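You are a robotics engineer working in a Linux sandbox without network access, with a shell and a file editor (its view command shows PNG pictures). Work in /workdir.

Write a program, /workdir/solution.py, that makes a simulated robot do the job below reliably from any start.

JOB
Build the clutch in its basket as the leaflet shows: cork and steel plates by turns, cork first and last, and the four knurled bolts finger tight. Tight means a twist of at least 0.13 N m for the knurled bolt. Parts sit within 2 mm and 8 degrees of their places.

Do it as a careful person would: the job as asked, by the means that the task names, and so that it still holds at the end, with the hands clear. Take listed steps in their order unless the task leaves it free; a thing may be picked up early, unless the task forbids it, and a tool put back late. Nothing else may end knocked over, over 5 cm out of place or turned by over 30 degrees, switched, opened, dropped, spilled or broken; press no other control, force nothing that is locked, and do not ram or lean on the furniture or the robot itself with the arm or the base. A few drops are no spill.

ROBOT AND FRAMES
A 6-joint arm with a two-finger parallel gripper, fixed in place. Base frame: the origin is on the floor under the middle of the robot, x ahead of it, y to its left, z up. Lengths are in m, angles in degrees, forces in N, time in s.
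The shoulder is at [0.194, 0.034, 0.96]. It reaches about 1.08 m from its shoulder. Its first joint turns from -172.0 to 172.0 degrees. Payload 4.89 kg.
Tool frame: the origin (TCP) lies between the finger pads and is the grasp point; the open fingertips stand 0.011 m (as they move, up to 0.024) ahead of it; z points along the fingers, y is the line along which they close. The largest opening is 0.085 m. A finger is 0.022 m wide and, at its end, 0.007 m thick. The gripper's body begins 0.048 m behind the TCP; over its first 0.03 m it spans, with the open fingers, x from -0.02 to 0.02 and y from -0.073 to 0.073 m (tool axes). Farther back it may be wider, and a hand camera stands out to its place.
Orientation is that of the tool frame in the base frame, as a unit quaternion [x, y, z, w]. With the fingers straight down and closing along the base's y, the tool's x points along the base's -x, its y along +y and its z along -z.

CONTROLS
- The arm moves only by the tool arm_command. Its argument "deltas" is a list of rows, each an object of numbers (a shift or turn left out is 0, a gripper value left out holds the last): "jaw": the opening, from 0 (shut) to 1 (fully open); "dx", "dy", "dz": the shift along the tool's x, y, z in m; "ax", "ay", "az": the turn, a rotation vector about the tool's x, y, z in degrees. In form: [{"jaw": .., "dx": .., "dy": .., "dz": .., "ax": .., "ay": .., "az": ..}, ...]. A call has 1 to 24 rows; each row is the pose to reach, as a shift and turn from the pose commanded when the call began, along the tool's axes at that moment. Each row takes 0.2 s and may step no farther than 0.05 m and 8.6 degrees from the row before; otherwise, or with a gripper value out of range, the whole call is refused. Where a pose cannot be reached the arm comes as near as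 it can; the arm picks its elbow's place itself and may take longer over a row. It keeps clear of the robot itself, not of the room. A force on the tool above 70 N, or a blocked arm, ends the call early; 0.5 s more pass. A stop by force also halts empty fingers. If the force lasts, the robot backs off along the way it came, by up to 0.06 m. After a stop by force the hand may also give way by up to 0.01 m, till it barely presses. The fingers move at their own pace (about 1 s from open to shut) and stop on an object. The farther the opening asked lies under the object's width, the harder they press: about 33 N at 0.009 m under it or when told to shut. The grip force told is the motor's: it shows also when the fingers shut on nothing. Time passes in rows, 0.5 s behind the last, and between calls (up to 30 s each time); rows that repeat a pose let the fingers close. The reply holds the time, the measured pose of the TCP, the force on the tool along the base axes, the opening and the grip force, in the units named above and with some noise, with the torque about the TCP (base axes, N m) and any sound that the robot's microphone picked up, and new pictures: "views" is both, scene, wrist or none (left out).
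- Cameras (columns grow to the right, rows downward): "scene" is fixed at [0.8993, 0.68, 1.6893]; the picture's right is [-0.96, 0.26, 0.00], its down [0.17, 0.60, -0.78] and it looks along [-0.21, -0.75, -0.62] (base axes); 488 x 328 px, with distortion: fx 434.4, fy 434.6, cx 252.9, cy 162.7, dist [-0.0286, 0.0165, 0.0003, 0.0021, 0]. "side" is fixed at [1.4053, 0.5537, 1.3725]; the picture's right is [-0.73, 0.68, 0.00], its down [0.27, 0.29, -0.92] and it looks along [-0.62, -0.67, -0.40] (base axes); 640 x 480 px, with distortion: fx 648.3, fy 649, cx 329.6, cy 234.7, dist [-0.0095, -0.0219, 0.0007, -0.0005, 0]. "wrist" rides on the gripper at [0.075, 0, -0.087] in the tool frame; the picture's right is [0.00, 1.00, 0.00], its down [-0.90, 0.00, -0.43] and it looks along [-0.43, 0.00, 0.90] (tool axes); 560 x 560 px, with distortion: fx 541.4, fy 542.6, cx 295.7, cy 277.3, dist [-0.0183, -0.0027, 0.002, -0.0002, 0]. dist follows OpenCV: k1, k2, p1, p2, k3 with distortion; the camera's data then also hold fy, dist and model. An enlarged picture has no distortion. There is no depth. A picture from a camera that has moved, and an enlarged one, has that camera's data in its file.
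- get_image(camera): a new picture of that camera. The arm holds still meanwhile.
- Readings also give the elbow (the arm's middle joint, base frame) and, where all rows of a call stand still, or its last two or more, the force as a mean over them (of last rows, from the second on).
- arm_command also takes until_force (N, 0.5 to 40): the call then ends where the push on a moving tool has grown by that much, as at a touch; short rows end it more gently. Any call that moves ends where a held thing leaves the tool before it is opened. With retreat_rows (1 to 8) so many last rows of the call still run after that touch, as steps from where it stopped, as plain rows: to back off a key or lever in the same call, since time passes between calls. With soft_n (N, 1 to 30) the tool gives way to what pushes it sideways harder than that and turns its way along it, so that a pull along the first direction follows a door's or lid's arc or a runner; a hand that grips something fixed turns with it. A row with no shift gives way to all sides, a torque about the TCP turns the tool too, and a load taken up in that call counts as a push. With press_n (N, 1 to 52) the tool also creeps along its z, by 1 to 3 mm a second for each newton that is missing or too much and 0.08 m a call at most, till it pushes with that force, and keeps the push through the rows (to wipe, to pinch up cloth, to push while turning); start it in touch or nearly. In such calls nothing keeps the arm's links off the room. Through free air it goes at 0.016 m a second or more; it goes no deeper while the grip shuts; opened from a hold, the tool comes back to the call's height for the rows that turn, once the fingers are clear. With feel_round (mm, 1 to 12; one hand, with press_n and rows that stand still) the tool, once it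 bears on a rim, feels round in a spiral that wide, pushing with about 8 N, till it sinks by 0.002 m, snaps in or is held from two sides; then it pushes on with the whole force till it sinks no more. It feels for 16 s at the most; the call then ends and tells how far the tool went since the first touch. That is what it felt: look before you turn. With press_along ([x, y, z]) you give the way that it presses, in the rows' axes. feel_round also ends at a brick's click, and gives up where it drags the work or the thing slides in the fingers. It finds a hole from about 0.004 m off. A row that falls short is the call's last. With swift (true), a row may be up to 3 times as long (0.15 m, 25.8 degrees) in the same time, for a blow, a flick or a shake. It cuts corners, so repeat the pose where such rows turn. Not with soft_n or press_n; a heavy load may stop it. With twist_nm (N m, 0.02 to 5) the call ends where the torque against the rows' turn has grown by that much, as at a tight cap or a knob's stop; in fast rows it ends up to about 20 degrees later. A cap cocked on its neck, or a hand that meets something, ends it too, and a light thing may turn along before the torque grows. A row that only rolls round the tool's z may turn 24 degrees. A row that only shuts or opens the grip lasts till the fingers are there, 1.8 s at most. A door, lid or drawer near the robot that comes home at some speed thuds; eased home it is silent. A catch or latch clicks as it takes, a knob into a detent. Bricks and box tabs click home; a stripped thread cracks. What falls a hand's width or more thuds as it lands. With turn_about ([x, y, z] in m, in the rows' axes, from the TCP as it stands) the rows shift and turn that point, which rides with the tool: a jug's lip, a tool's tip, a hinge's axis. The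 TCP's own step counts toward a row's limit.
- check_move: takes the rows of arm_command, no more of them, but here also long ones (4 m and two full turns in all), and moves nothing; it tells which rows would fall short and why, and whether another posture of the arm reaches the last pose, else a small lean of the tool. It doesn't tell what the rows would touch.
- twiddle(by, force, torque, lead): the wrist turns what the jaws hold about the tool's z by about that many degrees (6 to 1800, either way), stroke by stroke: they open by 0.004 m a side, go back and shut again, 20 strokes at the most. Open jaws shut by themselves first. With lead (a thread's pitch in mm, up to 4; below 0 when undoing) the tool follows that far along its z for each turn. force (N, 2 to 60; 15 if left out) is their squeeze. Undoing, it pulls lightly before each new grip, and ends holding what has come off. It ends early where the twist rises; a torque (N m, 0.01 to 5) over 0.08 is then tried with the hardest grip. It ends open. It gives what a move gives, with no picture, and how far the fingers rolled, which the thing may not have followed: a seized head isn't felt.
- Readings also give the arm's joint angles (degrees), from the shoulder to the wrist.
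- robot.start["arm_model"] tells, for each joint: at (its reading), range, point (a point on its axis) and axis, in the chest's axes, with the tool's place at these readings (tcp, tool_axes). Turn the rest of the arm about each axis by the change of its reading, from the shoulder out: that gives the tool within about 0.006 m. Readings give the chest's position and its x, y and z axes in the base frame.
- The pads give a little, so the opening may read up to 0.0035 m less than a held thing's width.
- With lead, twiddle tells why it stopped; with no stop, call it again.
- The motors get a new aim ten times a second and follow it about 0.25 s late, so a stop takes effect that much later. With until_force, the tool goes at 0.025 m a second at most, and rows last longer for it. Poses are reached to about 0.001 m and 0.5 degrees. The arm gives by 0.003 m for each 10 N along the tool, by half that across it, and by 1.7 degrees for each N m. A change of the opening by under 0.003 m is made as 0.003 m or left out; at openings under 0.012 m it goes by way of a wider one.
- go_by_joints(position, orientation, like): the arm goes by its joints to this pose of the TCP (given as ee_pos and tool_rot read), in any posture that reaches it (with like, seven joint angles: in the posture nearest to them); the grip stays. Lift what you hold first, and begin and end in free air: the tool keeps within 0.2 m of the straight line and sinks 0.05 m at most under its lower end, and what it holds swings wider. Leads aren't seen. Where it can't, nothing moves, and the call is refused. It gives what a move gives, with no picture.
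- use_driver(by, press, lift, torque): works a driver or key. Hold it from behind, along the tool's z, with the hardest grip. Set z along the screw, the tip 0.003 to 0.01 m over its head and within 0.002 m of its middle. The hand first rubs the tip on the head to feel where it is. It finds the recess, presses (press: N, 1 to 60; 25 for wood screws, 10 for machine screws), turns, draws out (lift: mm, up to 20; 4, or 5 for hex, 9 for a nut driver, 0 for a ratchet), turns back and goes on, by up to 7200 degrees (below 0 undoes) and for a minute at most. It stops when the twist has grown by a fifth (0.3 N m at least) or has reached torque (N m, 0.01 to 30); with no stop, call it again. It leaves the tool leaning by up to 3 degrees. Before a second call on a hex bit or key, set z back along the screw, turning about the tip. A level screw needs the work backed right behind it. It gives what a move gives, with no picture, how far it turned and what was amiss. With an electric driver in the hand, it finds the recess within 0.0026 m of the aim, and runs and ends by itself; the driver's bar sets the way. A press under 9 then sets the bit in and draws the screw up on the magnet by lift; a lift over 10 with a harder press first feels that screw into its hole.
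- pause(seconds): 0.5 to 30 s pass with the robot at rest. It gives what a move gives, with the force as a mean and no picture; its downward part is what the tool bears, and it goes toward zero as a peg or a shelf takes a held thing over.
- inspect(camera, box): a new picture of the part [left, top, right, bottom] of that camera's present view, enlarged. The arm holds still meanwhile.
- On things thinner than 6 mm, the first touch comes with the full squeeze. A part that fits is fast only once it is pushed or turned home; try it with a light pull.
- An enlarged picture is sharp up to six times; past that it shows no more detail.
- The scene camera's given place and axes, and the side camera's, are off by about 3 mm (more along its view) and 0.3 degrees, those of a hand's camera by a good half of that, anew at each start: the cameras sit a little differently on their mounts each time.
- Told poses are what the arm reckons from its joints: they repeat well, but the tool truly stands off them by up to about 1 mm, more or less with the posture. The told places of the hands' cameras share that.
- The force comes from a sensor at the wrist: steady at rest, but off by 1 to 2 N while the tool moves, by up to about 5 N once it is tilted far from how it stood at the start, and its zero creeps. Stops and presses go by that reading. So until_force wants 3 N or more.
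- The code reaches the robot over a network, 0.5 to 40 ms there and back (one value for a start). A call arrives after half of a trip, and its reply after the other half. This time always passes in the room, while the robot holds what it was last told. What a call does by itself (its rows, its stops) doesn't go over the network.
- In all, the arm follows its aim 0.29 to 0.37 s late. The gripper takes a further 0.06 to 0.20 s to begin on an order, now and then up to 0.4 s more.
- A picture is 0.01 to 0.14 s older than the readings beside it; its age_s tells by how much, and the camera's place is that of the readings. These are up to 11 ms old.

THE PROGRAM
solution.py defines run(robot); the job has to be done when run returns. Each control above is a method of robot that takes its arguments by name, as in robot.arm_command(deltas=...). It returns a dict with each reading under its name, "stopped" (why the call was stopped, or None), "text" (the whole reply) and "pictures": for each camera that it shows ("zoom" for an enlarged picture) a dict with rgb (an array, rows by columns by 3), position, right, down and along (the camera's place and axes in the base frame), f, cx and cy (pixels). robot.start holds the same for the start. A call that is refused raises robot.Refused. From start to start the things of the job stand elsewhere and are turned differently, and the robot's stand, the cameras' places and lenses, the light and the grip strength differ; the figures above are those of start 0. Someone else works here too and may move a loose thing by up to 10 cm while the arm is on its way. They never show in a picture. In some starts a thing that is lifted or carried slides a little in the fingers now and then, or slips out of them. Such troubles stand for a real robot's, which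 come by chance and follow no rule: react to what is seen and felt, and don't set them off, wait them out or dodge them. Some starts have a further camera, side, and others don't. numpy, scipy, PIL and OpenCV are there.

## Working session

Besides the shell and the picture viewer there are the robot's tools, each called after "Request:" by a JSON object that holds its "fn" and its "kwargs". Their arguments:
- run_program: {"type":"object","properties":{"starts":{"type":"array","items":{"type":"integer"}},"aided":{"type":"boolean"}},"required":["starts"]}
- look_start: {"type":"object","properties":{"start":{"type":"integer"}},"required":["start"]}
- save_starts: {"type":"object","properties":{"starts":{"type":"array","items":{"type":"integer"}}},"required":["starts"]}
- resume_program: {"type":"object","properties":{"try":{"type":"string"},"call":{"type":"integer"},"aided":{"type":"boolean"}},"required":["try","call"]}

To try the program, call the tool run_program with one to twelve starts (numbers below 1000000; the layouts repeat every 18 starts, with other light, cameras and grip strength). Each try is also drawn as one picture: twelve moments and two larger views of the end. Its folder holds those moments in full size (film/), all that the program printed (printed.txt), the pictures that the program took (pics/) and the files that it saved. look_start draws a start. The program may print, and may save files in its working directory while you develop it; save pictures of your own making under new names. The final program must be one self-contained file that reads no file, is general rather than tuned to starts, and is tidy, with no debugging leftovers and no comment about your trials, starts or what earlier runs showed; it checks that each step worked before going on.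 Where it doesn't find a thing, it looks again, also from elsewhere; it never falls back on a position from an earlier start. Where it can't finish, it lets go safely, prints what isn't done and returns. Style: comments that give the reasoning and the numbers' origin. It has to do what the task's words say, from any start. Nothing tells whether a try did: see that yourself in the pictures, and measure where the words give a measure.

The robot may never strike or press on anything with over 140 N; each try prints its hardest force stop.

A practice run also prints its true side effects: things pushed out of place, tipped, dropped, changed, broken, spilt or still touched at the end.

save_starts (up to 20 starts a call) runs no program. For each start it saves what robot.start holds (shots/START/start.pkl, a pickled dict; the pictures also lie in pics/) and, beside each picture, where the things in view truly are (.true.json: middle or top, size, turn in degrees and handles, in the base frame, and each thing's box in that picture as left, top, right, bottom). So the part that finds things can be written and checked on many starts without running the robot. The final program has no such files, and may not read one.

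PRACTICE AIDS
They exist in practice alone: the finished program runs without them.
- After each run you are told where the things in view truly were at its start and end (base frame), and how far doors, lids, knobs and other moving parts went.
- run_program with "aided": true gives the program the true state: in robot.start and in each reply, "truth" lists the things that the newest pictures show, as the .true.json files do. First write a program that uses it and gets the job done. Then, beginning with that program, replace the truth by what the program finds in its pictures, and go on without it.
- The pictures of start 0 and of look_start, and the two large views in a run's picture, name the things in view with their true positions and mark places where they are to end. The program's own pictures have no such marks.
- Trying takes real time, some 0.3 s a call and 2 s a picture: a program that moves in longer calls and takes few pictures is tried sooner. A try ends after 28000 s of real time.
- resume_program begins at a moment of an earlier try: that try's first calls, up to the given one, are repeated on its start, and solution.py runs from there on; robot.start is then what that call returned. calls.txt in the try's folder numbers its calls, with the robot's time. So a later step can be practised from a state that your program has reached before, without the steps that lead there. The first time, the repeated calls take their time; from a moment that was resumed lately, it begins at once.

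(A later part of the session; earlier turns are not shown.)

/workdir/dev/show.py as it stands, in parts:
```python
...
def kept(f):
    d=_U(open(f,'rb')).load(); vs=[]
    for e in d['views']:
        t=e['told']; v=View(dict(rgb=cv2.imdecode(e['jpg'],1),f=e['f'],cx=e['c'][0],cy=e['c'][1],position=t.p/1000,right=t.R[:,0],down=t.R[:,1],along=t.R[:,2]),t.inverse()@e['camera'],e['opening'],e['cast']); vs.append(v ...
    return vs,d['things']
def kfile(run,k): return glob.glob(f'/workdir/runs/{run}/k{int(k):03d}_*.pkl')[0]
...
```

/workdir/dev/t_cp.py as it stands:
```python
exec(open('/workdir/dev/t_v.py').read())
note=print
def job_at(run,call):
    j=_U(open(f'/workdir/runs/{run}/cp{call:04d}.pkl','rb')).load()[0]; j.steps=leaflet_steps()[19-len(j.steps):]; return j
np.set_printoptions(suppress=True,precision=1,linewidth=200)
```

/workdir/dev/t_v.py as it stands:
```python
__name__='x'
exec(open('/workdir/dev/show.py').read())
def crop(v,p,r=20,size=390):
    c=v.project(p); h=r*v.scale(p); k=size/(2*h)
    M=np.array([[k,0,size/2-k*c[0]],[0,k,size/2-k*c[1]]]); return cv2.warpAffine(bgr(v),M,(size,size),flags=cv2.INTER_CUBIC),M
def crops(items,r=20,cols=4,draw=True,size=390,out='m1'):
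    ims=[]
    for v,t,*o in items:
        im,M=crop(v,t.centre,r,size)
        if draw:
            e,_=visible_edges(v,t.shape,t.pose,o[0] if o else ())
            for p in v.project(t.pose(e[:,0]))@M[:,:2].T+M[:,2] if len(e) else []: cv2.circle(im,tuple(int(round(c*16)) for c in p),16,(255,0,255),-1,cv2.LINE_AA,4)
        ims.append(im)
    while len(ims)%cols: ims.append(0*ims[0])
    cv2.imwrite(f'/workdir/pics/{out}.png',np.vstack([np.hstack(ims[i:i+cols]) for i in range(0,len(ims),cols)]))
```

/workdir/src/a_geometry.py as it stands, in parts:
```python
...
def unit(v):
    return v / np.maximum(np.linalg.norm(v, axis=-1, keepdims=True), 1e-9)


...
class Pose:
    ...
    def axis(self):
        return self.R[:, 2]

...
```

```bash
cd /workdir && grep -n -B14 -A3 MISHAP runs/028_start35/log.txt | grep -v "^--" | grep -v "\]    [a-z]* [a-z]* \[" | cut -c1-170 | head -150
```

```text
22-[  41   108]    bolt [ 158. -612.  740.] 0.83 [ 154. -608.  756.] 0.78
24-[  41   109] survey 12 furniture 6 missing {}
25-[  41   110] == step 0 thrust washer k1 clock 50
26-[  45   132]   study thrust washer 0.93 [ 746.8 -391.5  757.5] [-0.1  0.6  0.5] tilt 1.4
27-[  45   133]    grasp cost 1.1 of 216
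28-[  47   137]   hover 0.73 [ 0.39 -0.42  0.07] lean 0 spread 4.5
29-[  50   144]   gripped 35.9 of 35.6 short 0.0 [0.1, 0.2, 0.7] 24.3
30-[  53   154]   load 0.82 moved [ 0.15  0.07 -0.13] [-0.1 -1.8 -0. ]
31-[  53   154]   aim [ 0.43 -0.26 47.47] [-1.9 -0.6  0.2]
32-[  55   159]   load 0.84 moved [ 0.08  0.04 -0.07] [0.6 0.1 0. ]
33-[  55   159]   aim [-0.72 -0.01 29.46] [ 0.2  0.5 -0.2]
34-[  57   169]   end 3.5 drop 4 False [0.7, -0.1, 0.6]
35-[  63   179]   seat 0.95 [-0.1  -0.63 -0.28] [1.3 1.6 0. ]
36:[  63   179] MISHAP the thrust washer isn't in its seat k 6
37-[  67   185]   seat 0.94 [-0.02 -0.57 -0.03] [1.  2.1 0. ]
39-[  92   224]    hub [ 460. -256.  740.] 0.98 [ 459. -255.  763.] 0.63
58-[  92   232]    bolt [ 201. -751.  740.] 0.88 [ 205. -755.  748.] 0.77
59-[  92   233]    bolt [ 205. -623.  740.] 0.84 [ 205. -630.  756.] 0.84
60-[  92   234]    bolt [ 158. -613.  740.] 0.8 [ 154. -609.  755.] 0.82
62-[  92   235] survey 12 furniture 6 missing {'thrust washer': 1}
63-[  96   258]   fallen thrust washer 0.92 [ 0.4 -0.6 34.2] tilt 3
64-[ 100   268]   study thrust washer 0.95 [ 598.1 -384.   773.7] [ 0.2 -0.1 -0.2] tilt 2.6
65-[ 100   268]    grasp cost 90 of 216
66-[ 100   269]    grasp cost 90 of 216
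67-[ 100   269]    grasp cost 90 of 216
68-[ 100   269]    grasp cost 90 of 216
69-[ 100   269]    grasp cost 90 of 0
70-[ 100   269]    grasp cost 90 of 0
71-[ 100   269]    grasp cost 90 of 0
72:[ 100   269] MISHAP no way to take the thrust washer k 10
73-[ 104   277]   seat 0.94 [-0.05 -0.53 -0.5 ] [-1.7  1.8 -0. ]
75-[ 129   318]    hub [ 459. -257.  740.] 0.98 [ 459. -255.  762.] 0.62
94-[ 129   327]    bolt [ 200. -751.  740.] 0.91 [ 205. -755.  747.] 0.78
95-[ 129   328]    bolt [ 206. -623.  740.] 0.87 [ 205. -630.  756.] 0.82
96-[ 129   328]    bolt [ 158. -612.  740.] 0.82 [ 153. -608.  756.] 0.85
98-[ 129   329] survey 12 furniture 6 missing {'thrust washer': 1}
99-[ 133   352]   fallen thrust washer 0.92 [ 0.2 -0.5 34.3] tilt 3
100-[ 137   363]   study thrust washer 0.95 [ 598.1 -383.9  774. ] [ 0.2  0.  -0.1] tilt 2.6
101-[ 137   363]    grasp cost 90 of 216
102-[ 137   363]    grasp cost 90 of 216
103-[ 137   364]    grasp cost 90 of 216
104-[ 137   364]    grasp cost 90 of 216
105-[ 137   364]    grasp cost 90 of 0
106-[ 137   364]    grasp cost 90 of 0
107-[ 137   364]    grasp cost 90 of 0
108:[ 137   364] MISHAP no way to take the thrust washer k 14
109-[ 141   370]   seat 0.95 [-0.01 -0.55 -0.41] [-2.   0.4 -0. ]
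110-[ 141   370] == step 1 hub k15 clock 224
111-[ 145   376]   study thrust washer 0.95 [ 598.  -383.9  773.7] [-0.2  0.1 -0.2] tilt 2.5
112-[ 145   377]    grasp cost 90 of 216
113-[ 145   377]    grasp cost 90 of 216
114-[ 145   377]    grasp cost 90 of 216
115-[ 145   377]    grasp cost 90 of 0
116-[ 145   377]    grasp cost 90 of 0
117-[ 145   378]    grasp cost 90 of 0
118:[ 145   378] MISHAP no way to take the thrust washer k 16
119-[ 149   385]   seat 0.11 [-0.73  0.29 -2.18] [ 0.1 -0.5  0.1]
121-[ 174   428]    hub [ 459. -257.  740.] 0.98 [ 459. -255.  763.] 0.63
275-[ 447  1236]   study spring 0.9 [762.1  74.  750.4] [-0.5 -1.1  1.1] tilt 0.2
276-[ 447  1237]    grasp cost 0.4 of 16656
277-[ 449  1242]   hover 0.88 [0.06 0.53 0.01] lean 0 spread 4.5
278-[ 452  1250]   gripped 16.1 of 16.1 short 0.0 [-0.1, -0.1, 1.1] 25.0
279-[ 455  1261]   load 0.7 moved [0.06 0.04 0.04] [0. 0. 0.]
280-[ 455  1261]   aim [ 0.16 -0.38 37.93] [ 0.1 -0.3  0.2]
281-[ 457  1264]   load 0.74 moved [0.04 0.03 0.03] [-0.  0.  0.]
282-[ 457  1264]   aim [-0.35  0.89 27.72] [ 0.  -0.3  0.2]
283-[ 459  1281]   end 0.7 drop 5 True [0.1, 0.5, 0.8]
284-[ 465  1297]   seat 0.85 [0.29 0.52 1.13] [-0.6  0.4  0. ]
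285-[ 465  1297] == step 14 spring k83 clock 723
286-[ 469  1306]   study spring 0.92 [593.5 -83.1 751.4] [ 0.2 -0.2  0.7] tilt 0.1
287-[ 469  1307]    grasp cost 0.1 of 16656
288-[ 471  1313]   hover 0.0 [-0.1  -0.32 -0.  ] lean 0 spread 4.5
289:[ 471  1313] MISHAP the spring has been moved k 85
290-[ 475  1321]   seat 0.24 [0.39 0.72 4.11] [ 1.6 -1.  -0. ]
291-[ 501  1363]    spring [ 537. -151.  740.] 0.67 [ 533. -148.  749.] 0.84
292-[ 501  1364]    bolt [ 307. -688.  740.] 0.95 [ 313. -693.  748.] 0.78
343-[ 592  1698]    beside bolt 0.79 [ 153.9 -608.2  756.1] [0.1 0.4 0.2] tilt 90.2
344-[ 592  1699]    grasp cost 71.9 of 5376
345-[ 595  1710]   hover 0.73 [ 0.15  0.04 -0.01] lean 53 spread 4.5
346-[ 598  1718]   gripped 17.9 of 18.0 short 0.0 [0.3, -0.3, 2.2] 24.3
347-[ 601  1728]   load 0.54 moved [0.08 0.02 0.06] [ 0.  -0.1  0. ]
348-[ 601  1728]   aim [-0.11 -0.19 40.77] [-0.4  0.  -0.1]
349-[ 603  1732]   load 0.59 moved [0.1  0.   0.06] [ 0.  -0.1  0. ]
350-[ 603  1732]   aim [-0.57 -0.12 15.84] [-0.4  0.1 -0.2]
351-[ 605  1754]   end 0.1 drop 3 True [0.8, -3.1, -0.4]
352-[ 611  1770]   seat 0.83 [-0.07  0.07  0.36] [-0.3 -0.1  0. ]
353-[ 611  1770] == step 18 bolt k111 clock 952
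354-[ 615  1778]   study bolt 0.8 [ 153.9 -608.5  755.7] [ 0.1 -0.3 -0.4] tilt 90.2
355-[ 615  1779]    grasp cost 52.3 of 5374
356-[ 617  1784]   hover 0.3 [-0.14  0.57  0.01] lean 36 spread 4.5
357:[ 617  1784] MISHAP the bolt has been moved k 113
358-[ 621  1791]   seat 0.12 [-0.17  0.01 -2.53] [-0.4  0.1  0. ]
359-[ 647  1831]    bolt [ 159. -613.  740.] 0.82 [ 154. -609.  757.] 0.82
360-[ 647  1831] survey 12 furniture 6 missing {}
361-[ 651  1842]   study bolt 0.8 [ 153.9 -608.6  756.1] [ 0.2  0.2 -1. ] tilt 90.0
362-[ 651  1843]    grasp cost 52.0 of 5369
363-[ 654  1850]   hover 0.3 [0.01 0.38 0.  ] lean 36 spread 4.5
364:[ 654  1850] MISHAP the bolt has been moved k 117
365-[ 658  1858]   seat 0.13 [-0.16  0.18 -2.47] [-0.5  0.   0. ]
366-[ 684  1902]    bolt [ 159. -613.  740.] 0.82 [ 154. -608.  756.] 0.84
367-[ 684  1902] survey 12 furniture 6 missing {}
368-[ 688  1914]   study bolt 0.77 [ 154.1 -608.6  756.3] [ 0.5 -0.1  0.2] tilt 89.9
369-[ 688  1915]    grasp cost 51.9 of 5366
370-[ 691  1923]   hover 0.31 [ 0.17 -0.09 -0.02] lean 36 spread 4.5
371:[ 691  1923] MISHAP the bolt has been moved k 121
372-[ 695  1929]   seat 0.13 [-0.32  0.3  -2.69] [-0.3  0.2  0. ]
373-[ 721  1970]    bolt [ 158. -612.  740.] 0.82 [ 153. -608.  755.] 0.81
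374-[ 721  1970] survey 12 furniture 6 missing {}
375-[ 725  1981]   study bolt 0.78 [ 154.  -608.6  756. ] [ 0.6 -0.1  0.7] tilt 89.9
376-[ 725  1982]    grasp cost 51.9 of 5369
377-[ 728  1990]   hover 0.31 [-0.35  0.46  0.02] lean 36 spread 4.5
378:[ 728  1990] MISHAP the bolt has been moved k 125
379-[ 732  1997]   seat 0.13 [-0.09 -0.04 -2.44] [-0.5 -0.   0. ]
380-[ 758  2036]    bolt [ 159. -613.  740.] 0.8 [ 154. -608.  756.] 0.84
381-[ 758  2036] survey 12 furniture 6 missing {}
382-[ 762  2046]   study bolt 0.75 [ 153.9 -608.5  756.2] [ 0.2 -0.   0.6] tilt 90.0
383-[ 762  2047]    grasp cost 52.1 of 5369
384-[ 765  2054]   hover 0.32 [ 0.32  0.11 -0.01] lean 36 spread 4.5
385:[ 765  2054] MISHAP the bolt has been moved k 129
386-[ 765  2054] END steps left 1 clock 1177.3 cpu 148 MB 286
```

```bash
cd /workdir && grep -h -A1 " hover " runs/02[4-8]*/log.txt | grep -B1 "has been moved" | grep hover | cut -c1-100; echo; grep -h " hover " runs/028*/log.txt | awk '{for(i=1;i<=NF;i++) if($i=="hover") print $(i+1)}' | sort -n | head -30 | tr '\n' ' '; echo; for s in 20 28 31; do echo "--- $s"; grep -n -B12 -A2 MISHAP runs/028_start$s/log.txt | grep -v "^--" | grep -v "\]    [a-z]* [a-z]* \[" | grep -v "\]    [a-z]* \[" | cut -c1-150; done; python3 dev/show.py 028_start35 112 113
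```

```text
[ 430  1134]   hover 0.24 [ 0.11 -0.1   0.01] lean 3 spread 4.5
[ 342   911]   hover 0.09 [ 1.87 -0.18 -0.  ] lean 33 spread 4.5
[ 332   865]   hover 0.29 [0.44 0.14 0.01] lean 3 spread 4.5
[ 377  1086]   hover 0.0 [-0.66  0.38  0.  ] lean 0 spread 4.5
[ 268   689]   hover 0.03 [-1.22  0.67 -0.  ] lean 0 spread 4.5
[ 337   926]   hover 0.0 [-0.19 -0.27  0.  ] lean 9 spread 4.5
[ 337   937]   hover 0.0 [ 0.05 -0.19  0.  ] lean 0 spread 4.5
[ 471  1313]   hover 0.0 [-0.1  -0.32 -0.  ] lean 0 spread 4.5
[ 617  1784]   hover 0.3 [-0.14  0.57  0.01] lean 36 spread 4.5
[ 654  1850]   hover 0.3 [0.01 0.38 0.  ] lean 36 spread 4.5
[ 691  1923]   hover 0.31 [ 0.17 -0.09 -0.02] lean 36 spread 4.5
[ 728  1990]   hover 0.31 [-0.35  0.46  0.02] lean 36 spread 4.5
[ 765  2054]   hover 0.32 [ 0.32  0.11 -0.01] lean 36 spread 4.5

0.0 0.0 0.0 0.3 0.3 0.31 0.31 0.32 0.44 0.49 0.51 0.54 0.54 0.56 0.57 0.57 0.58 0.58 0.59 0.6 0.61 0.61 0.61 0.61 0.62 0.62 0.62 0.62 0.63 0.63 
--- 20
202-[ 387  1161]   load 0.55 moved [-0.    0.01 -0.01] [ 0. -0.  0.]
203-[ 387  1161]   aim [-0.1   0.71 38.49] [0.2 0.1 0.2]
204-[ 389  1164]   load 0.61 moved [0.01 0.01 0.  ] [ 0. -0.  0.]
205-[ 389  1164]   aim [-0.7  -0.   27.97] [0.2 0.2 0.3]
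206-[ 391  1189]   end 1.1 drop 5 True [-0.1, 0.0, 0.6]
207-[ 397  1203]   seat 0.76 [-0.84 -0.11 -0.77] [-2.3  2.4  0.1]
208-[ 397  1203] == step 14 spring k78 clock 650
209-[ 401  1211]   study spring 0.93 [ 533.2 -215.5  751.3] [0.  0.3 0.9] tilt 0.1
210-[ 401  1212]    grasp cost 0.7 of 16656
211-[ 403  1217]   hover 0.86 [ 0.54 -0.22 -0.  ] lean 0 spread 4.5
212-[ 406  1224]   gripped 15.9 of 16.1 short 0.0 [-0.2, -0.2, -0.4] 31.4
213-[ 409  1235]   DROPPED spring [ 32. -40.  -0.]
214:[ 409  1235] MISHAP forced drop k 80
215-[ 413  1241]   seat 0.23 [1.54 0.02 4.13] [-0.2 -1.3  0. ]
259-[ 500  1552]   load 0.73 moved [-0.    0.01 -0.  ] [ 0. -0. -0.]
260-[ 500  1552]   aim [ 0.95 -0.06 15.08] [ 0.1  0.1 -1.3]
261-[ 502  1564]   end 9.4 drop 3 True [1.1, 3.6, 1.8]
262-[ 505  1573]   load 0.64 moved [-0.06 -0.06 -0.04] [ 0.  0. -0.]
263-[ 505  1573]   aim [-0.71  0.21 15.23] [0.  0.1 0.9]
264-[ 507  1586]   end 8.1 drop 3 True [0.7, 4.1, 1.9]
265-[ 510  1594]   load 0.66 moved [-0.05 -0.03 -0.03] [ 0.  0. -0.]
266-[ 510  1594]   aim [ 0.47  0.03 15.39] [0.1 0.1 1.3]
267-[ 512  1606]   end 9.1 drop 3 True [0.7, 4.3, 1.8]
268-[ 515  1613]   load 0.61 moved [-0.04 -0.02 -0.03] [ 0.   0.1 -0. ]
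269-[ 515  1613]   aim [ 0.34 -0.19 15.57] [ 0.2 -0.4  0.1]
270-[ 517  1624]   end 8.0 drop 3 True [-0.4, 3.9, 1.6]
271:[ 519  1630] MISHAP the bolt doesn't go in k 98
272-[ 521  1642]   set down bolt 90 1 [ 399. -458.  750.] short 1.1
273-[ 527  1652]   seat 0.1 [-0.07  0.25 -2.96] [-0.3  0.4  0. ]
306-[ 610  1870]   load 0.72 moved [0.1  0.04 0.07] [ 0. -0. -0.]
307-[ 610  1870]   aim [-0.59  0.19 41.03] [-0.2 -0.2  0.6]
308-[ 612  1872]   load 0.58 moved [0.04 0.03 0.03] [ 0.  0. -0.]
309-[ 612  1873]   aim [ 0.37  0.95 15.58] [-0.2 -0.2  0.7]
310-[ 614  1895]   end 1.4 drop 3 True [-0.5, 4.0, 0.8]
311-[ 620  1909]   seat 0.89 [-0.11  0.09  1.  ] [-0.1  0.   0. ]
312-[ 620  1910] == step 18 bolt k115 clock 1030
313-[ 624  1916]   study bolt 0.8 [ 384.7 -459.1  747.6] [-0.1 -0.5 -0.6] tilt 90.0
314-[ 624  1917]    grasp cost 48.8 of 5371
315-[ 626  1923]   hover 0.74 [0.34 0.07 0.01] lean 36 spread 4.5
316-[ 629  1928]   gripped 17.7 of 18.0 short 0.0 [-2.3, 0.6, -1.4] 30.6
317-[ 632  1942]   DROPPED bolt [ 9.  1. -0.]
318:[ 632  1942] MISHAP forced drop k 117
319-[ 636  1947]   seat 0.14 [-0.52  0.05 -2.55] [ 0.  -0.5  0. ]
320-[ 661  1984] survey 12 furniture 6 missing {'bolt': 1}
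333-[ 678  2123]   set down bolt 90 1 [ 394. -467.  750.] short -0.0
334-[ 684  2133]   study bolt 0.86 [ 385.8 -455.7  747.8] [-0.2  0.2  0. ] tilt 89.7
335-[ 684  2133]    grasp cost 48.7 of 5383
336-[ 687  2141]   hover 0.76 [-0.53  0.78 -0.02] lean 45 spread 4.5
337-[ 690  2147]   gripped 17.7 of 18.0 short 0.0 [-0.6, 4.5, 0.7] 31.0
338-[ 694  2157]   unmoved 0.46 best 0.81
339-[ 694  2157]   load 0.81 moved [-4.01  0.05  8.07] [0. 5. 0.]
340-[ 694  2157]   aim [-1.38  2.69 33.66] [ 4.1  2.5 -0.7]
341-[ 696  2160]   load 0.86 moved [ 0.03 -0.01  0.03] [-0. -0. -0.]
342-[ 696  2160]   aim [-0.24  0.2  16.27] [0.1 0.4 0.3]
343-[ 698  2171]   end 1.3 drop 3 True [0.6, 3.7, 2.1]
344-[ 704  2185]   seat 0.12 [-0.77  0.16 -4.59] [ 0.2 -0.8 -0. ]
345:[ 704  2185] MISHAP the bolt isn't in its seat k 127
346-[ 708  2190]   seat 0.13 [-0.64 -0.01 -4.62] [ 0.1 -0.9 -0. ]
347-[ 733  2223] survey 12 furniture 6 missing {'bolt': 1}
--- 28
156-[ 313   842]   hover 0.85 [-0.39 -0.16  0.  ] lean 18 spread 4.5
157-[ 316   850]   gripped 16.3 of 16.1 short 0.0 [0.3, -0.8, 0.2] 30.8
158-[ 319   862]   load 0.67 moved [0.12 0.01 0.09] [-0. -0. -0.]
159-[ 319   862]   aim [ 0.66 -0.38 37.24] [ 0.2 -0.  -0.2]
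160-[ 321   865]   load 0.79 moved [0.11 0.01 0.08] [ 0. -0.  0.]
161-[ 321   865]   aim [ 0.24  0.59 28.19] [ 0.2  0.  -0.2]
162-[ 323   886]   end 1.1 drop 5 True [-0.1, -1.0, 0.6]
163-[ 329   899]   seat 0.88 [-0.23  0.57  0.96] [ 0.4 -1.1 -0. ]
164-[ 329   899] == step 12 spring k64 clock 521
165-[ 334   914]   study spring 0.85 [ 954.7 -272.6  749.1] [-0.1 -0.2 -2. ] tilt 0.2
166-[ 334   915]    grasp cost 2.5 of 16656
167-[ 337   926]   hover 0.0 [-0.19 -0.27  0.  ] lean 9 spread 4.5
168:[ 337   926] MISHAP the spring has been moved k 66
169-[ 341   934]   seat 0.21 [-1.09  0.68  4.31] [ 1.1  1.5 -0. ]
252-[ 516  1525]   aim [-0.19  0.01 15.29] [-0.  -0.1 -0.6]
253-[ 518  1538]   end 9.5 drop 3 True [2.0, -2.3, 0.4]
254-[ 521  1545]   load 0.53 moved [-0.  0. -0.] [ 0.  0. -0.]
255-[ 521  1545]   aim [-0.06 -0.62 15.2 ] [-0.  -0.1 -0.5]
256-[ 523  1568]   end 1.2 drop 3 True [2.5, -2.4, 1.0]
257-[ 529  1583]   seat 0.88 [-0.22  0.11  0.1 ] [ 0.3  0.1 -0. ]
258-[ 529  1583] == step 18 bolt k103 clock 866
259-[ 533  1592]   study bolt 0.72 [ 224.5 -773.   755.1] [-1.   1.4  0.1] tilt 90.1
260-[ 533  1594]    grasp cost 90 of 5369
261-[ 533  1598]    grasp cost 63.5 of 5369
262-[ 536  1616]   hover 0.65 [-0.07 -0.42  0.01] lean 39 spread 2
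263-[ 539  1623]   gripped 0.0 of 5.9 short 0.0 [1.1, -2.7, 0.1] 25.2
264:[ 541  1627] MISHAP the fingers missed the bolt k 105
265-[ 545  1636]   seat 0.1 [-0.63  0.29 -0.69] [ 0.2 -0.1 -0. ]
--- 31
24-[  41   107] survey 12 furniture 6 missing {}
25-[  41   108] == step 0 thrust washer k1 clock 51
26-[  45   126]   study thrust washer 0.91 [ 658.4 -414.7  757.7] [-0.1  0.4 -0.3] tilt 2.0
27-[  45   126]    grasp cost 1.0 of 216
28-[  47   132]   hover 0.73 [-0.09 -0.42  0.04] lean 0 spread 4.5
29-[  50   139]   gripped 36.0 of 35.6 short 0.0 [-0.7, 0.7, 1.1] 39.8
30-[  53   151]   load 0.79 moved [ 0.56 -0.07  0.28] [-0.2 -1.4 -0. ]
31-[  53   151]   aim [-0.06  0.57 47.56] [-1.2 -0.6  0. ]
32-[  55   155]   load 0.84 moved [-0.03  0.15  0.07] [0.9 0.1 0. ]
33-[  55   155]   aim [-0.25 -0.12 29.05] [-0.3  0.7  0.1]
34-[  57   168]   end 3.0 drop 4 False [-0.2, 0.8, 1.1]
35-[  63   178]   seat 0.96 [-0.74 -0.02 -0.33] [ 1.6  1.7 -0. ]
36:[  63   178] MISHAP the thrust washer isn't in its seat k 6
37-[  67   183]   seat 0.96 [-0.68  0.1   0.01] [ 1.3  0.3 -0. ]
38-[  67   183] == step 1 hub k7 clock 103
153-[ 292   831]   load 0.55 moved [0.01 0.01 0.01] [ 0. -0. -0.]
154-[ 292   831]   aim [-0.29 -0.19 16.27] [-0.4  0.3 -0.5]
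155-[ 294   860]   end 9.2 drop 6 True [1.5, 0.5, -0.6]
156-[ 297   872]   load 0.55 moved [0. 0. 0.] [ 0. -0. -0.]
157-[ 297   872]   aim [-0.01 -0.83 16.16] [-0.4  0.3 -0.7]
158-[ 299   897]   end 12.7 drop 6 True [0.7, 1.5, 1.2]
159-[ 302   922]   load 0.53 moved [-0.01 -0.01 -0.01] [ 0. -0. -0.]
160-[ 302   922]   aim [ 0.31  0.42 15.79] [-0.3  0.3 -0.5]
161-[ 304   940]   end 8.5 drop 6 True [0.5, 1.1, 0.1]
162-[ 307   950]   load 0.55 moved [0.01 0.01 0.01] [ 0. -0. -0.]
163-[ 307   950]   aim [ 0.22 -0.89 15.73] [-0.4  0.3 -1.2]
164-[ 309   977]   end 12.7 drop 6 True [1.7, 1.5, 1.8]
165:[ 311   997] MISHAP the thrust button doesn't go in k 61
166-[ 313  1008]   set down thrust button 0 1 [ 748. -358.  740.] short 0.0
167-[ 319  1019]   seat 0.04 [-0.49  0.19  1.04] [-0.1 -0.4 -0. ]
265-[ 514  1635]   load 0.73 moved [ 0.09 -0.03  0.07] [ 0.  -0.1 -0. ]
266-[ 514  1635]   aim [ 0.57 -0.67 40.41] [-0.1  0.1  0. ]
267-[ 516  1639]   load 0.69 moved [ 0.06 -0.02  0.05] [ 0. -0. -0.]
268-[ 516  1639]   aim [ 0.    0.23 16.37] [-0.   0.2 -0.1]
269-[ 518  1663]   end 1.0 drop 3 True [0.8, 0.8, 1.0]
270-[ 524  1675]   seat 0.88 [-0.42  0.11  0.81] [-0. -0.  0.]
271-[ 524  1675] == step 17 bolt k101 clock 823
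272-[ 528  1683]   study bolt 0.8 [   7.6 -720.8  748.3] [-1.5 -0.5 -4.3] tilt 90.0
273-[ 528  1683]    grasp cost 49.3 of 5385
274-[ 530  1688]   hover 0.78 [-0.11  0.23  0.01] lean 54 spread 4.5
275-[ 533  1695]   gripped 18.1 of 18.0 short 0.0 [-0.5, 2.1, 1.3] 40.2
276-[ 536  1707]   DROPPED bolt [ 3. 10.  0.]
277:[ 536  1707] MISHAP forced drop k 103
278-[ 540  1714]   seat 0.14 [ 0.07 -0.29 -2.41] [ 0.2  0.4 -0. ]
285-[ 575  1786]   gripped 18.1 of 18.0 short 0.0 [-0.5, 0.8, 0.5] 40.0
286-[ 578  1796]   load 0.66 moved [-0.09 -0.02 -0.06] [-0.  0. -0.]
287-[ 578  1796]   aim [ 0.38 -0.45 41.56] [-0.2  0.1 -0.5]
288-[ 580  1799]   load 0.69 moved [-0.05 -0.01 -0.03] [-0.  0. -0.]
289-[ 580  1799]   aim [-0.39 -0.47 16.14] [-0.2  0.1 -0.5]
290-[ 582  1825]   end 0.5 drop 3 True [0.2, 0.8, 1.1]
291-[ 588  1838]   seat 0.91 [-0.51  0.09  0.65] [ 0.1 -0.  -0. ]
292-[ 588  1838] == step 18 bolt k110 clock 925
293-[ 592  1844]   study bolt 0.87 [ 344.2 -533.2  756.6] [-0.3  0.2  1.4] tilt 90.1
294-[ 592  1846]    grasp cost 73.2 of 5369
295-[ 595  1854]   hover 0.61 [ 0.1  -0.14 -0.01] lean 39 spread 4.5
296-[ 597  1864]   blocked 1.540870859224502
297:[ 598  1865] MISHAP the fingers met something over the bolt k 112
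298-[ 602  1872]   seat 0.12 [-0.14  0.26 -3.23] [-0.2 -0.5 -0. ]
```

View /workdir/pics/m1.png

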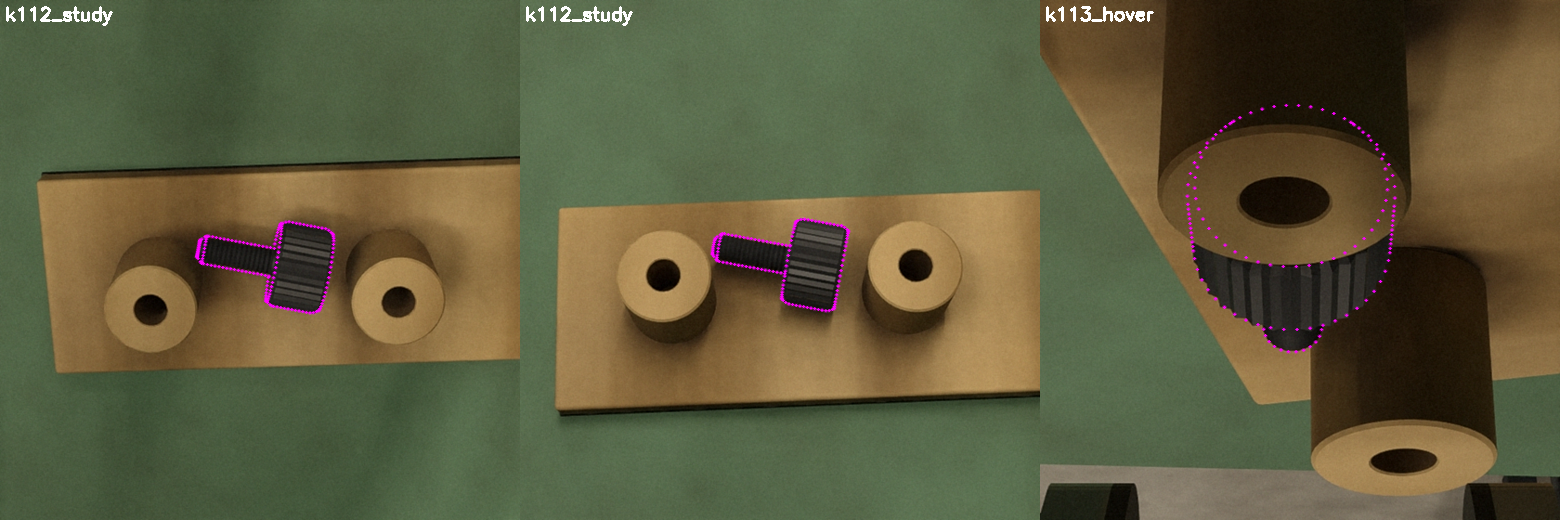

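```bash
cd /workdir && sed -n 244,262p runs/028_start20/log.txt | cut -c1-150; sed -n 136,153p runs/028_start31/log.txt | cut -c1-150;  sed -n 168,200p runs/028_start31/log.txt | grep -v "\]    [a-z]* *[a-z]* \[" | cut -c1-150; cat > /tmp/t.py <<'EOF'
exec(open('/workdir/dev/t_v.py').read())
items=[]
for run,ks in (('028_start20',(92,93,96,98)),('028_start31',(55,56,58,61))):
    for k in ks:
        views,things=kept(kfile(run,k))
        items.append((views[0],things[0]))
crops(items,r=24)
EOF
sed -n 1,30p dev/show.py; python3 /tmp/t.py
```

```text
[ 469  1463]   end 1.7 drop 5 True [0.3, 4.6, 2.8]
[ 475  1477]   seat 0.87 [-0.21 -0.18  0.34] [-0.4  0.2 -0. ]
[ 475  1477] == step 15 bolt k89 clock 802
[ 479  1486]   study bolt 0.86 [ 167.2 -930.5  747.9] [-0.  -0.3  0. ] tilt 90.3
[ 479  1487]    grasp cost 47.9 of 5385
[ 482  1496]   hover 0.68 [-0.17 -0.26  0.02] lean 45 spread 4.5
[ 485  1505]   gripped 18.0 of 18.0 short 0.0 [-0.9, 3.1, 0.7] 30.8
[ 488  1514]   load 0.74 moved [-0.16  0.05 -0.11] [ 0. -0. -0.]
[ 488  1514]   aim [ 1.53 -0.55 22.95] [-0.   0.1 -1.7]
[ 490  1517]   load 0.73 moved [-0.04  0.02 -0.03] [ 0. -0. -0.]
[ 490  1517]   aim [ 1.14  0.32 15.4 ] [-0.   0.1 -1. ]
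[ 492  1527]   end 9.5 drop 3 True [0.6, 3.5, 2.3]
[ 495  1534]   load 0.72 moved [-0.01  0.01 -0.01] [ 0. -0. -0.]
[ 495  1534]   aim [-1.14  0.06 15.45] [ 0.   0.1 -1. ]
[ 497  1545]   end 7.6 drop 3 True [0.5, 4.2, 1.5]
[ 500  1552]   load 0.73 moved [-0.    0.01 -0.  ] [ 0. -0. -0.]
[ 500  1552]   aim [ 0.95 -0.06 15.08] [ 0.1  0.1 -1.3]
[ 502  1564]   end 9.4 drop 3 True [1.1, 3.6, 1.8]
[ 505  1573]   load 0.64 moved [-0.06 -0.06 -0.04] [ 0.  0. -0.]
[ 260   669]   aim [-0.35  0.61 31.97] [-0.3 -0.1 -0. ]
[ 262   692]   end 0.2 drop 0 True [-0.4, 1.2, 1.7]
[ 268   707]   seat 0.85 [-0.64  0.2   0.11] [0.5 0.2 0.1]
[ 268   707] == step 10 thrust button k52 clock 399
[ 272   714]   study thrust button 0.83 [ 342.2 -561.6  758.3] [0.1 0.2 0.8] tilt 1.8
[ 272   715]    grasp cost 4.7 of 10920
[ 274   720]   hover 0.73 [-0.03 -0.21  0.01] lean 0 spread 4.5
[ 277   728]   gripped 16.8 of 17.0 short 0.0 [0.5, 1.3, 3.9] 40.0
[ 280   736]   unmoved 0.12 best 0.5
[ 280   736]   load 0.5 moved [-6.57 -0.05  8.52] [ 1.4 31.3 -0.4]
[ 280   736]   aim [ 0.39 -0.88 27.2 ] [24.8 19.   0.5]
[ 282   741]   load 0.54 moved [-0.02 -0.03 -0.02] [ 0. -0. -0.]
[ 282   741]   aim [-0.64  0.34 16.1 ] [-0.   0.4  0.2]
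[ 284   769]   end 10.1 drop 6 True [1.8, 0.5, -1.3]
[ 287   782]   load 0.5 moved [-0.   -0.01 -0.  ] [ 0. -0. -0.]
[ 287   782]   aim [-0.45 -0.02 16.95] [-0.3  0.4 -0.3]
[ 289   808]   end 10.3 drop 6 True [1.1, 1.0, -0.8]
[ 292   831]   load 0.55 moved [0.01 0.01 0.01] [ 0. -0. -0.]
[ 344  1067] survey 12 furniture 6 missing {}
[ 348  1084]   study thrust button 0.6 [ 729.4 -355.2  747.8] [0.3 0.3 1.2] tilt 91.3
[ 348  1088]    grasp cost 90 of 4522
[ 348  1090]    grasp cost 53.2 of 4522
[ 351  1104]   hover 0.51 [-0.07 -0.01  0.01] lean 46 spread 4.5
[ 354  1113]   gripped 16.4 of 17.0 short 0.0 [-0.7, 1.3, 1.4] 39.8
[ 358  1131]   set down thrust button 0 1 [ 375. -341.  740.] short 1.0
[ 364  1143]   study thrust button 0.63 [ 375.5 -341.1  749.6] [ 0.7  0.2 -0.4] tilt 1.7
[ 364  1145]    grasp cost 4.2 of 10920
[ 366  1152]   hover 0.49 [ 0.08 -0.31  0.02] lean 0 spread 4.5
[ 369  1159]   gripped 16.8 of 17.0 short 0.0 [-0.3, 1.2, 0.4] 40.2
[ 372  1167]   unmoved 0.47 best 0.54
[ 372  1167]   load 0.47 moved [0.03 0.   0.02] [ 0.  0. -0.]
[ 372  1167]   aim [ 0.58  0.03 33.74] [ 0.1 -0.1 -0.4]
[ 374  1170]   load 0.57 moved [ 0.05 -0.    0.04] [ 0. -0. -0.]
[ 374  1170]   aim [ 0.72  0.09 16.24] [ 0.1 -0.1 -0.1]
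[ 376  1181]   end 9.6 drop 6 True [0.4, 0.5, 1.0]
[ 379  1186]   load 0.63 moved [0.11 0.01 0.08] [-0. -0. -0.]
[ 379  1186]   aim [-0.48 -0.24 16.48] [ 0.1 -0.1 -0. ]
[ 381  1203]   end 1.5 drop 6 False [-0.8, 0.5, 1.9]
[ 387  1217]   seat 0.86 [0.82 0.06 0.45] [-0.4 -0.5  0. ]
[ 387  1217] == step 11 spring k71 clock 587
"""show.py run k1 k2 ... : overlays of kept views -> pics/m1.png"""
exec(open('/workdir/dev/load.py').read())
note=lambda *a:0
class _U(pickle.Unpickler):
    def persistent_load(self,p): return globals()[p[1]] if p[0]=='S' else None
def kept(f):
    d=_U(open(f,'rb')).load(); vs=[]
    for e in d['views']:
        t=e['told']; v=View(dict(rgb=cv2.imdecode(e['jpg'],1),f=e['f'],cx=e['c'][0],cy=e['c'][1],position=t.p/1000,right=t.R[:,0],down=t.R[:,1],along=t.R[:,2]),t.inverse()@e['camera'],e['opening'],e['cast']); vs.append(v)
    return vs,d['things']
def kfile(run,k): return glob.glob(f'/workdir/runs/{run}/k{int(k):03d}_*.pkl')[0]
if __name__=='__main__':
    run=sys.argv[1]; ims=[]; args=[a for a in sys.argv[2:] if a[0]!='-']
    for k in args:
        f=kfile(run,k); vs,ts=kept(f)
        for v in vs:
            im=overlay(v,[] if '-n' in sys.argv else [(t.shape,t.pose,[o for o in ts if o is not t]) for t in ts],k=520/v.rgb.shape[0])
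            cv2.putText(im,f.split('/')[-1][:-4],(5,20),0,.6,(255,255,255),2); ims.append(im)
    c=3 if len(ims)!=4 else 2
    while len(ims)%c: ims.append(0*ims[0])
    cv2.imwrite('/workdir/pics/m1.png',np.vstack([np.hstack(ims[i:i+c]) for i in range(0,len(ims),c)]))
```

View /workdir/pics/m1.png

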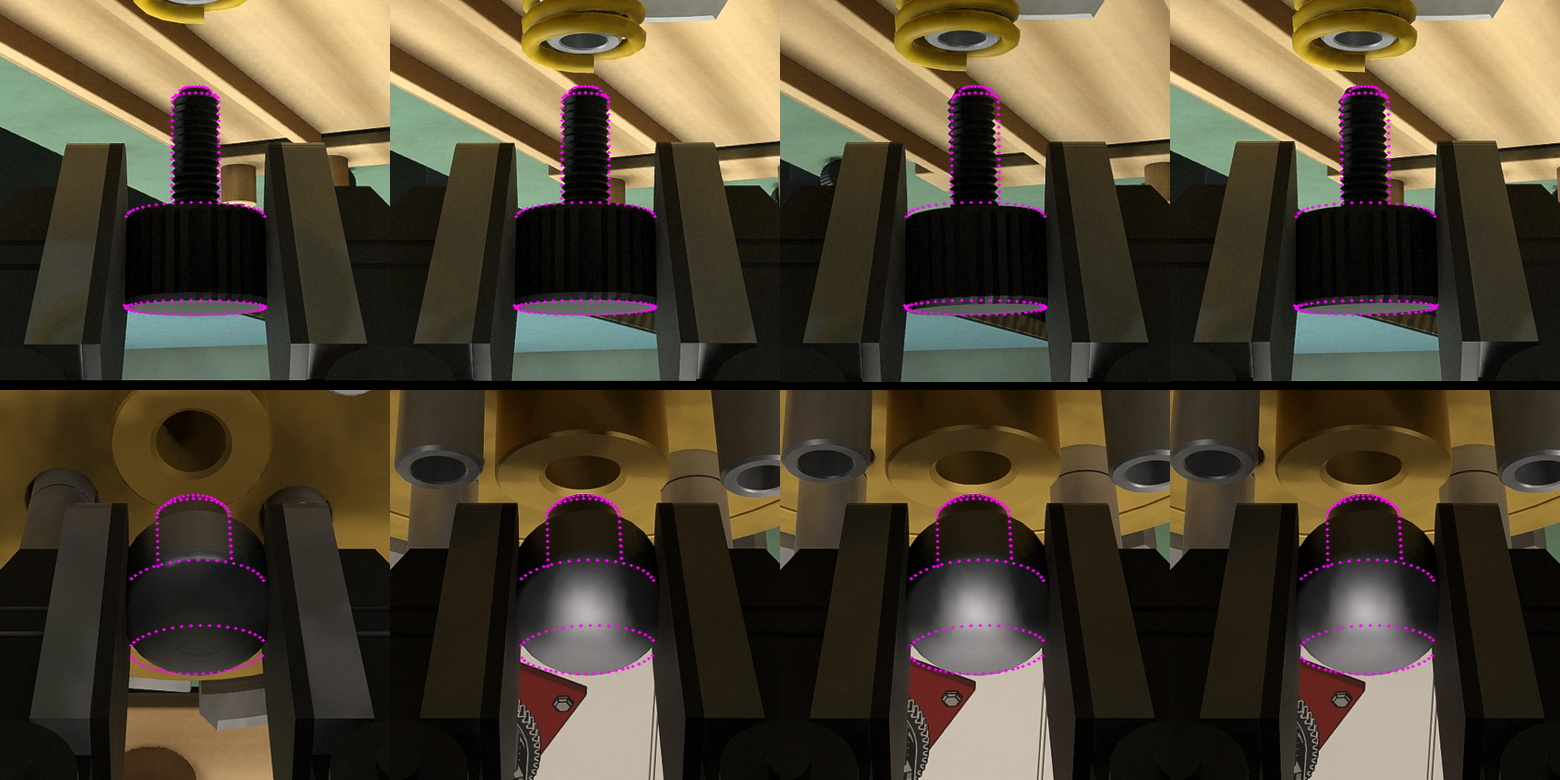

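```bash
cd /workdir && ls runs/028_start20/k09* runs/028_start20/k08[89]* | xargs -n1 basename | tr '\n' ' '; cat > /tmp/t.py <<'EOF'
exec(open('/workdir/dev/t_cp.py').read())
np.set_printoptions(precision=2)
job=job_at('028_start20',475)
step=job.steps[0]; seat0=job.seat(step)
print('seat0',seat0.p)
for k in range(92,99):
    views,things=kept(kfile('028_start20',k))
    v=views[0]; held,b,h=things
    seat=h.pose@step.seat
    fw=unit(v.camera.axis*[1,1,0]); sd=np.cross(Z,fw); M=np.array([fw,sd,Z])
    print(k,'seat-seat0',M@(seat.p-seat0.p),'held-seat0',M@(held.pose.p-seat0.p),'tool',M@(v.tool.p-seat0.p),'hubyaw',round(h.pose.yaw,2),'cam pitch',round(np.degrees(np.arcsin(v.camera.axis[2]))))
job2=job_at('028_start20',552) if 0 else None
views,things=kept(kfile('028_start20',99)); print(M@(things[0].pose.p-seat0.p))
EOF
python3 /tmp/t.py; python3 dev/show.py 028_start20 92 93 98
```

```text
k088_aim.pkl k089_seat.pkl k090_study.pkl k091_hover.pkl k092_aim.pkl k093_aim.pkl k094_aim.pkl k095_aim.pkl k096_aim.pkl k097_aim.pkl k098_aim.pkl k099_seat.pkl seat0 [ 466.42 -562.3   813.8 ]
92 seat-seat0 [0.71 1.05 0.11] held-seat0 [-0.81  0.58 23.06] tool [-19.15   0.57  55.63] hubyaw 137.29 cam pitch -20
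93 seat-seat0 [1.1  1.35 0.13] held-seat0 [ 0.41  0.43 15.53] tool [-17.92   0.39  48.07] hubyaw 138.09 cam pitch -20
94 seat-seat0 [0.94 1.23 0.04] held-seat0 [ 1.89  1.91 15.49] tool [-16.45   1.88  48.02] hubyaw 138.1 cam pitch -20
95 seat-seat0 [1.41 1.6  0.16] held-seat0 [ 0.63  1.09 15.25] tool [-17.72   1.05  47.76] hubyaw 138.37 cam pitch -20
96 seat-seat0 [1.26 1.33 0.08] held-seat0 [ 1.97  1.61 15.31] tool [-16.39   1.63  47.76] hubyaw 137.64 cam pitch -20
97 seat-seat0 [1.33 1.45 0.06] held-seat0 [ 0.98  1.18 15.46] tool [-17.37   1.24  47.85] hubyaw 137.28 cam pitch -20
98 seat-seat0 [1.5  1.33 0.12] held-seat0 [ 1.12  1.32 15.69] tool [-17.13   1.57  48.09] hubyaw 137.04 cam pitch -20
[ 0.5   0.1  -2.94]
```

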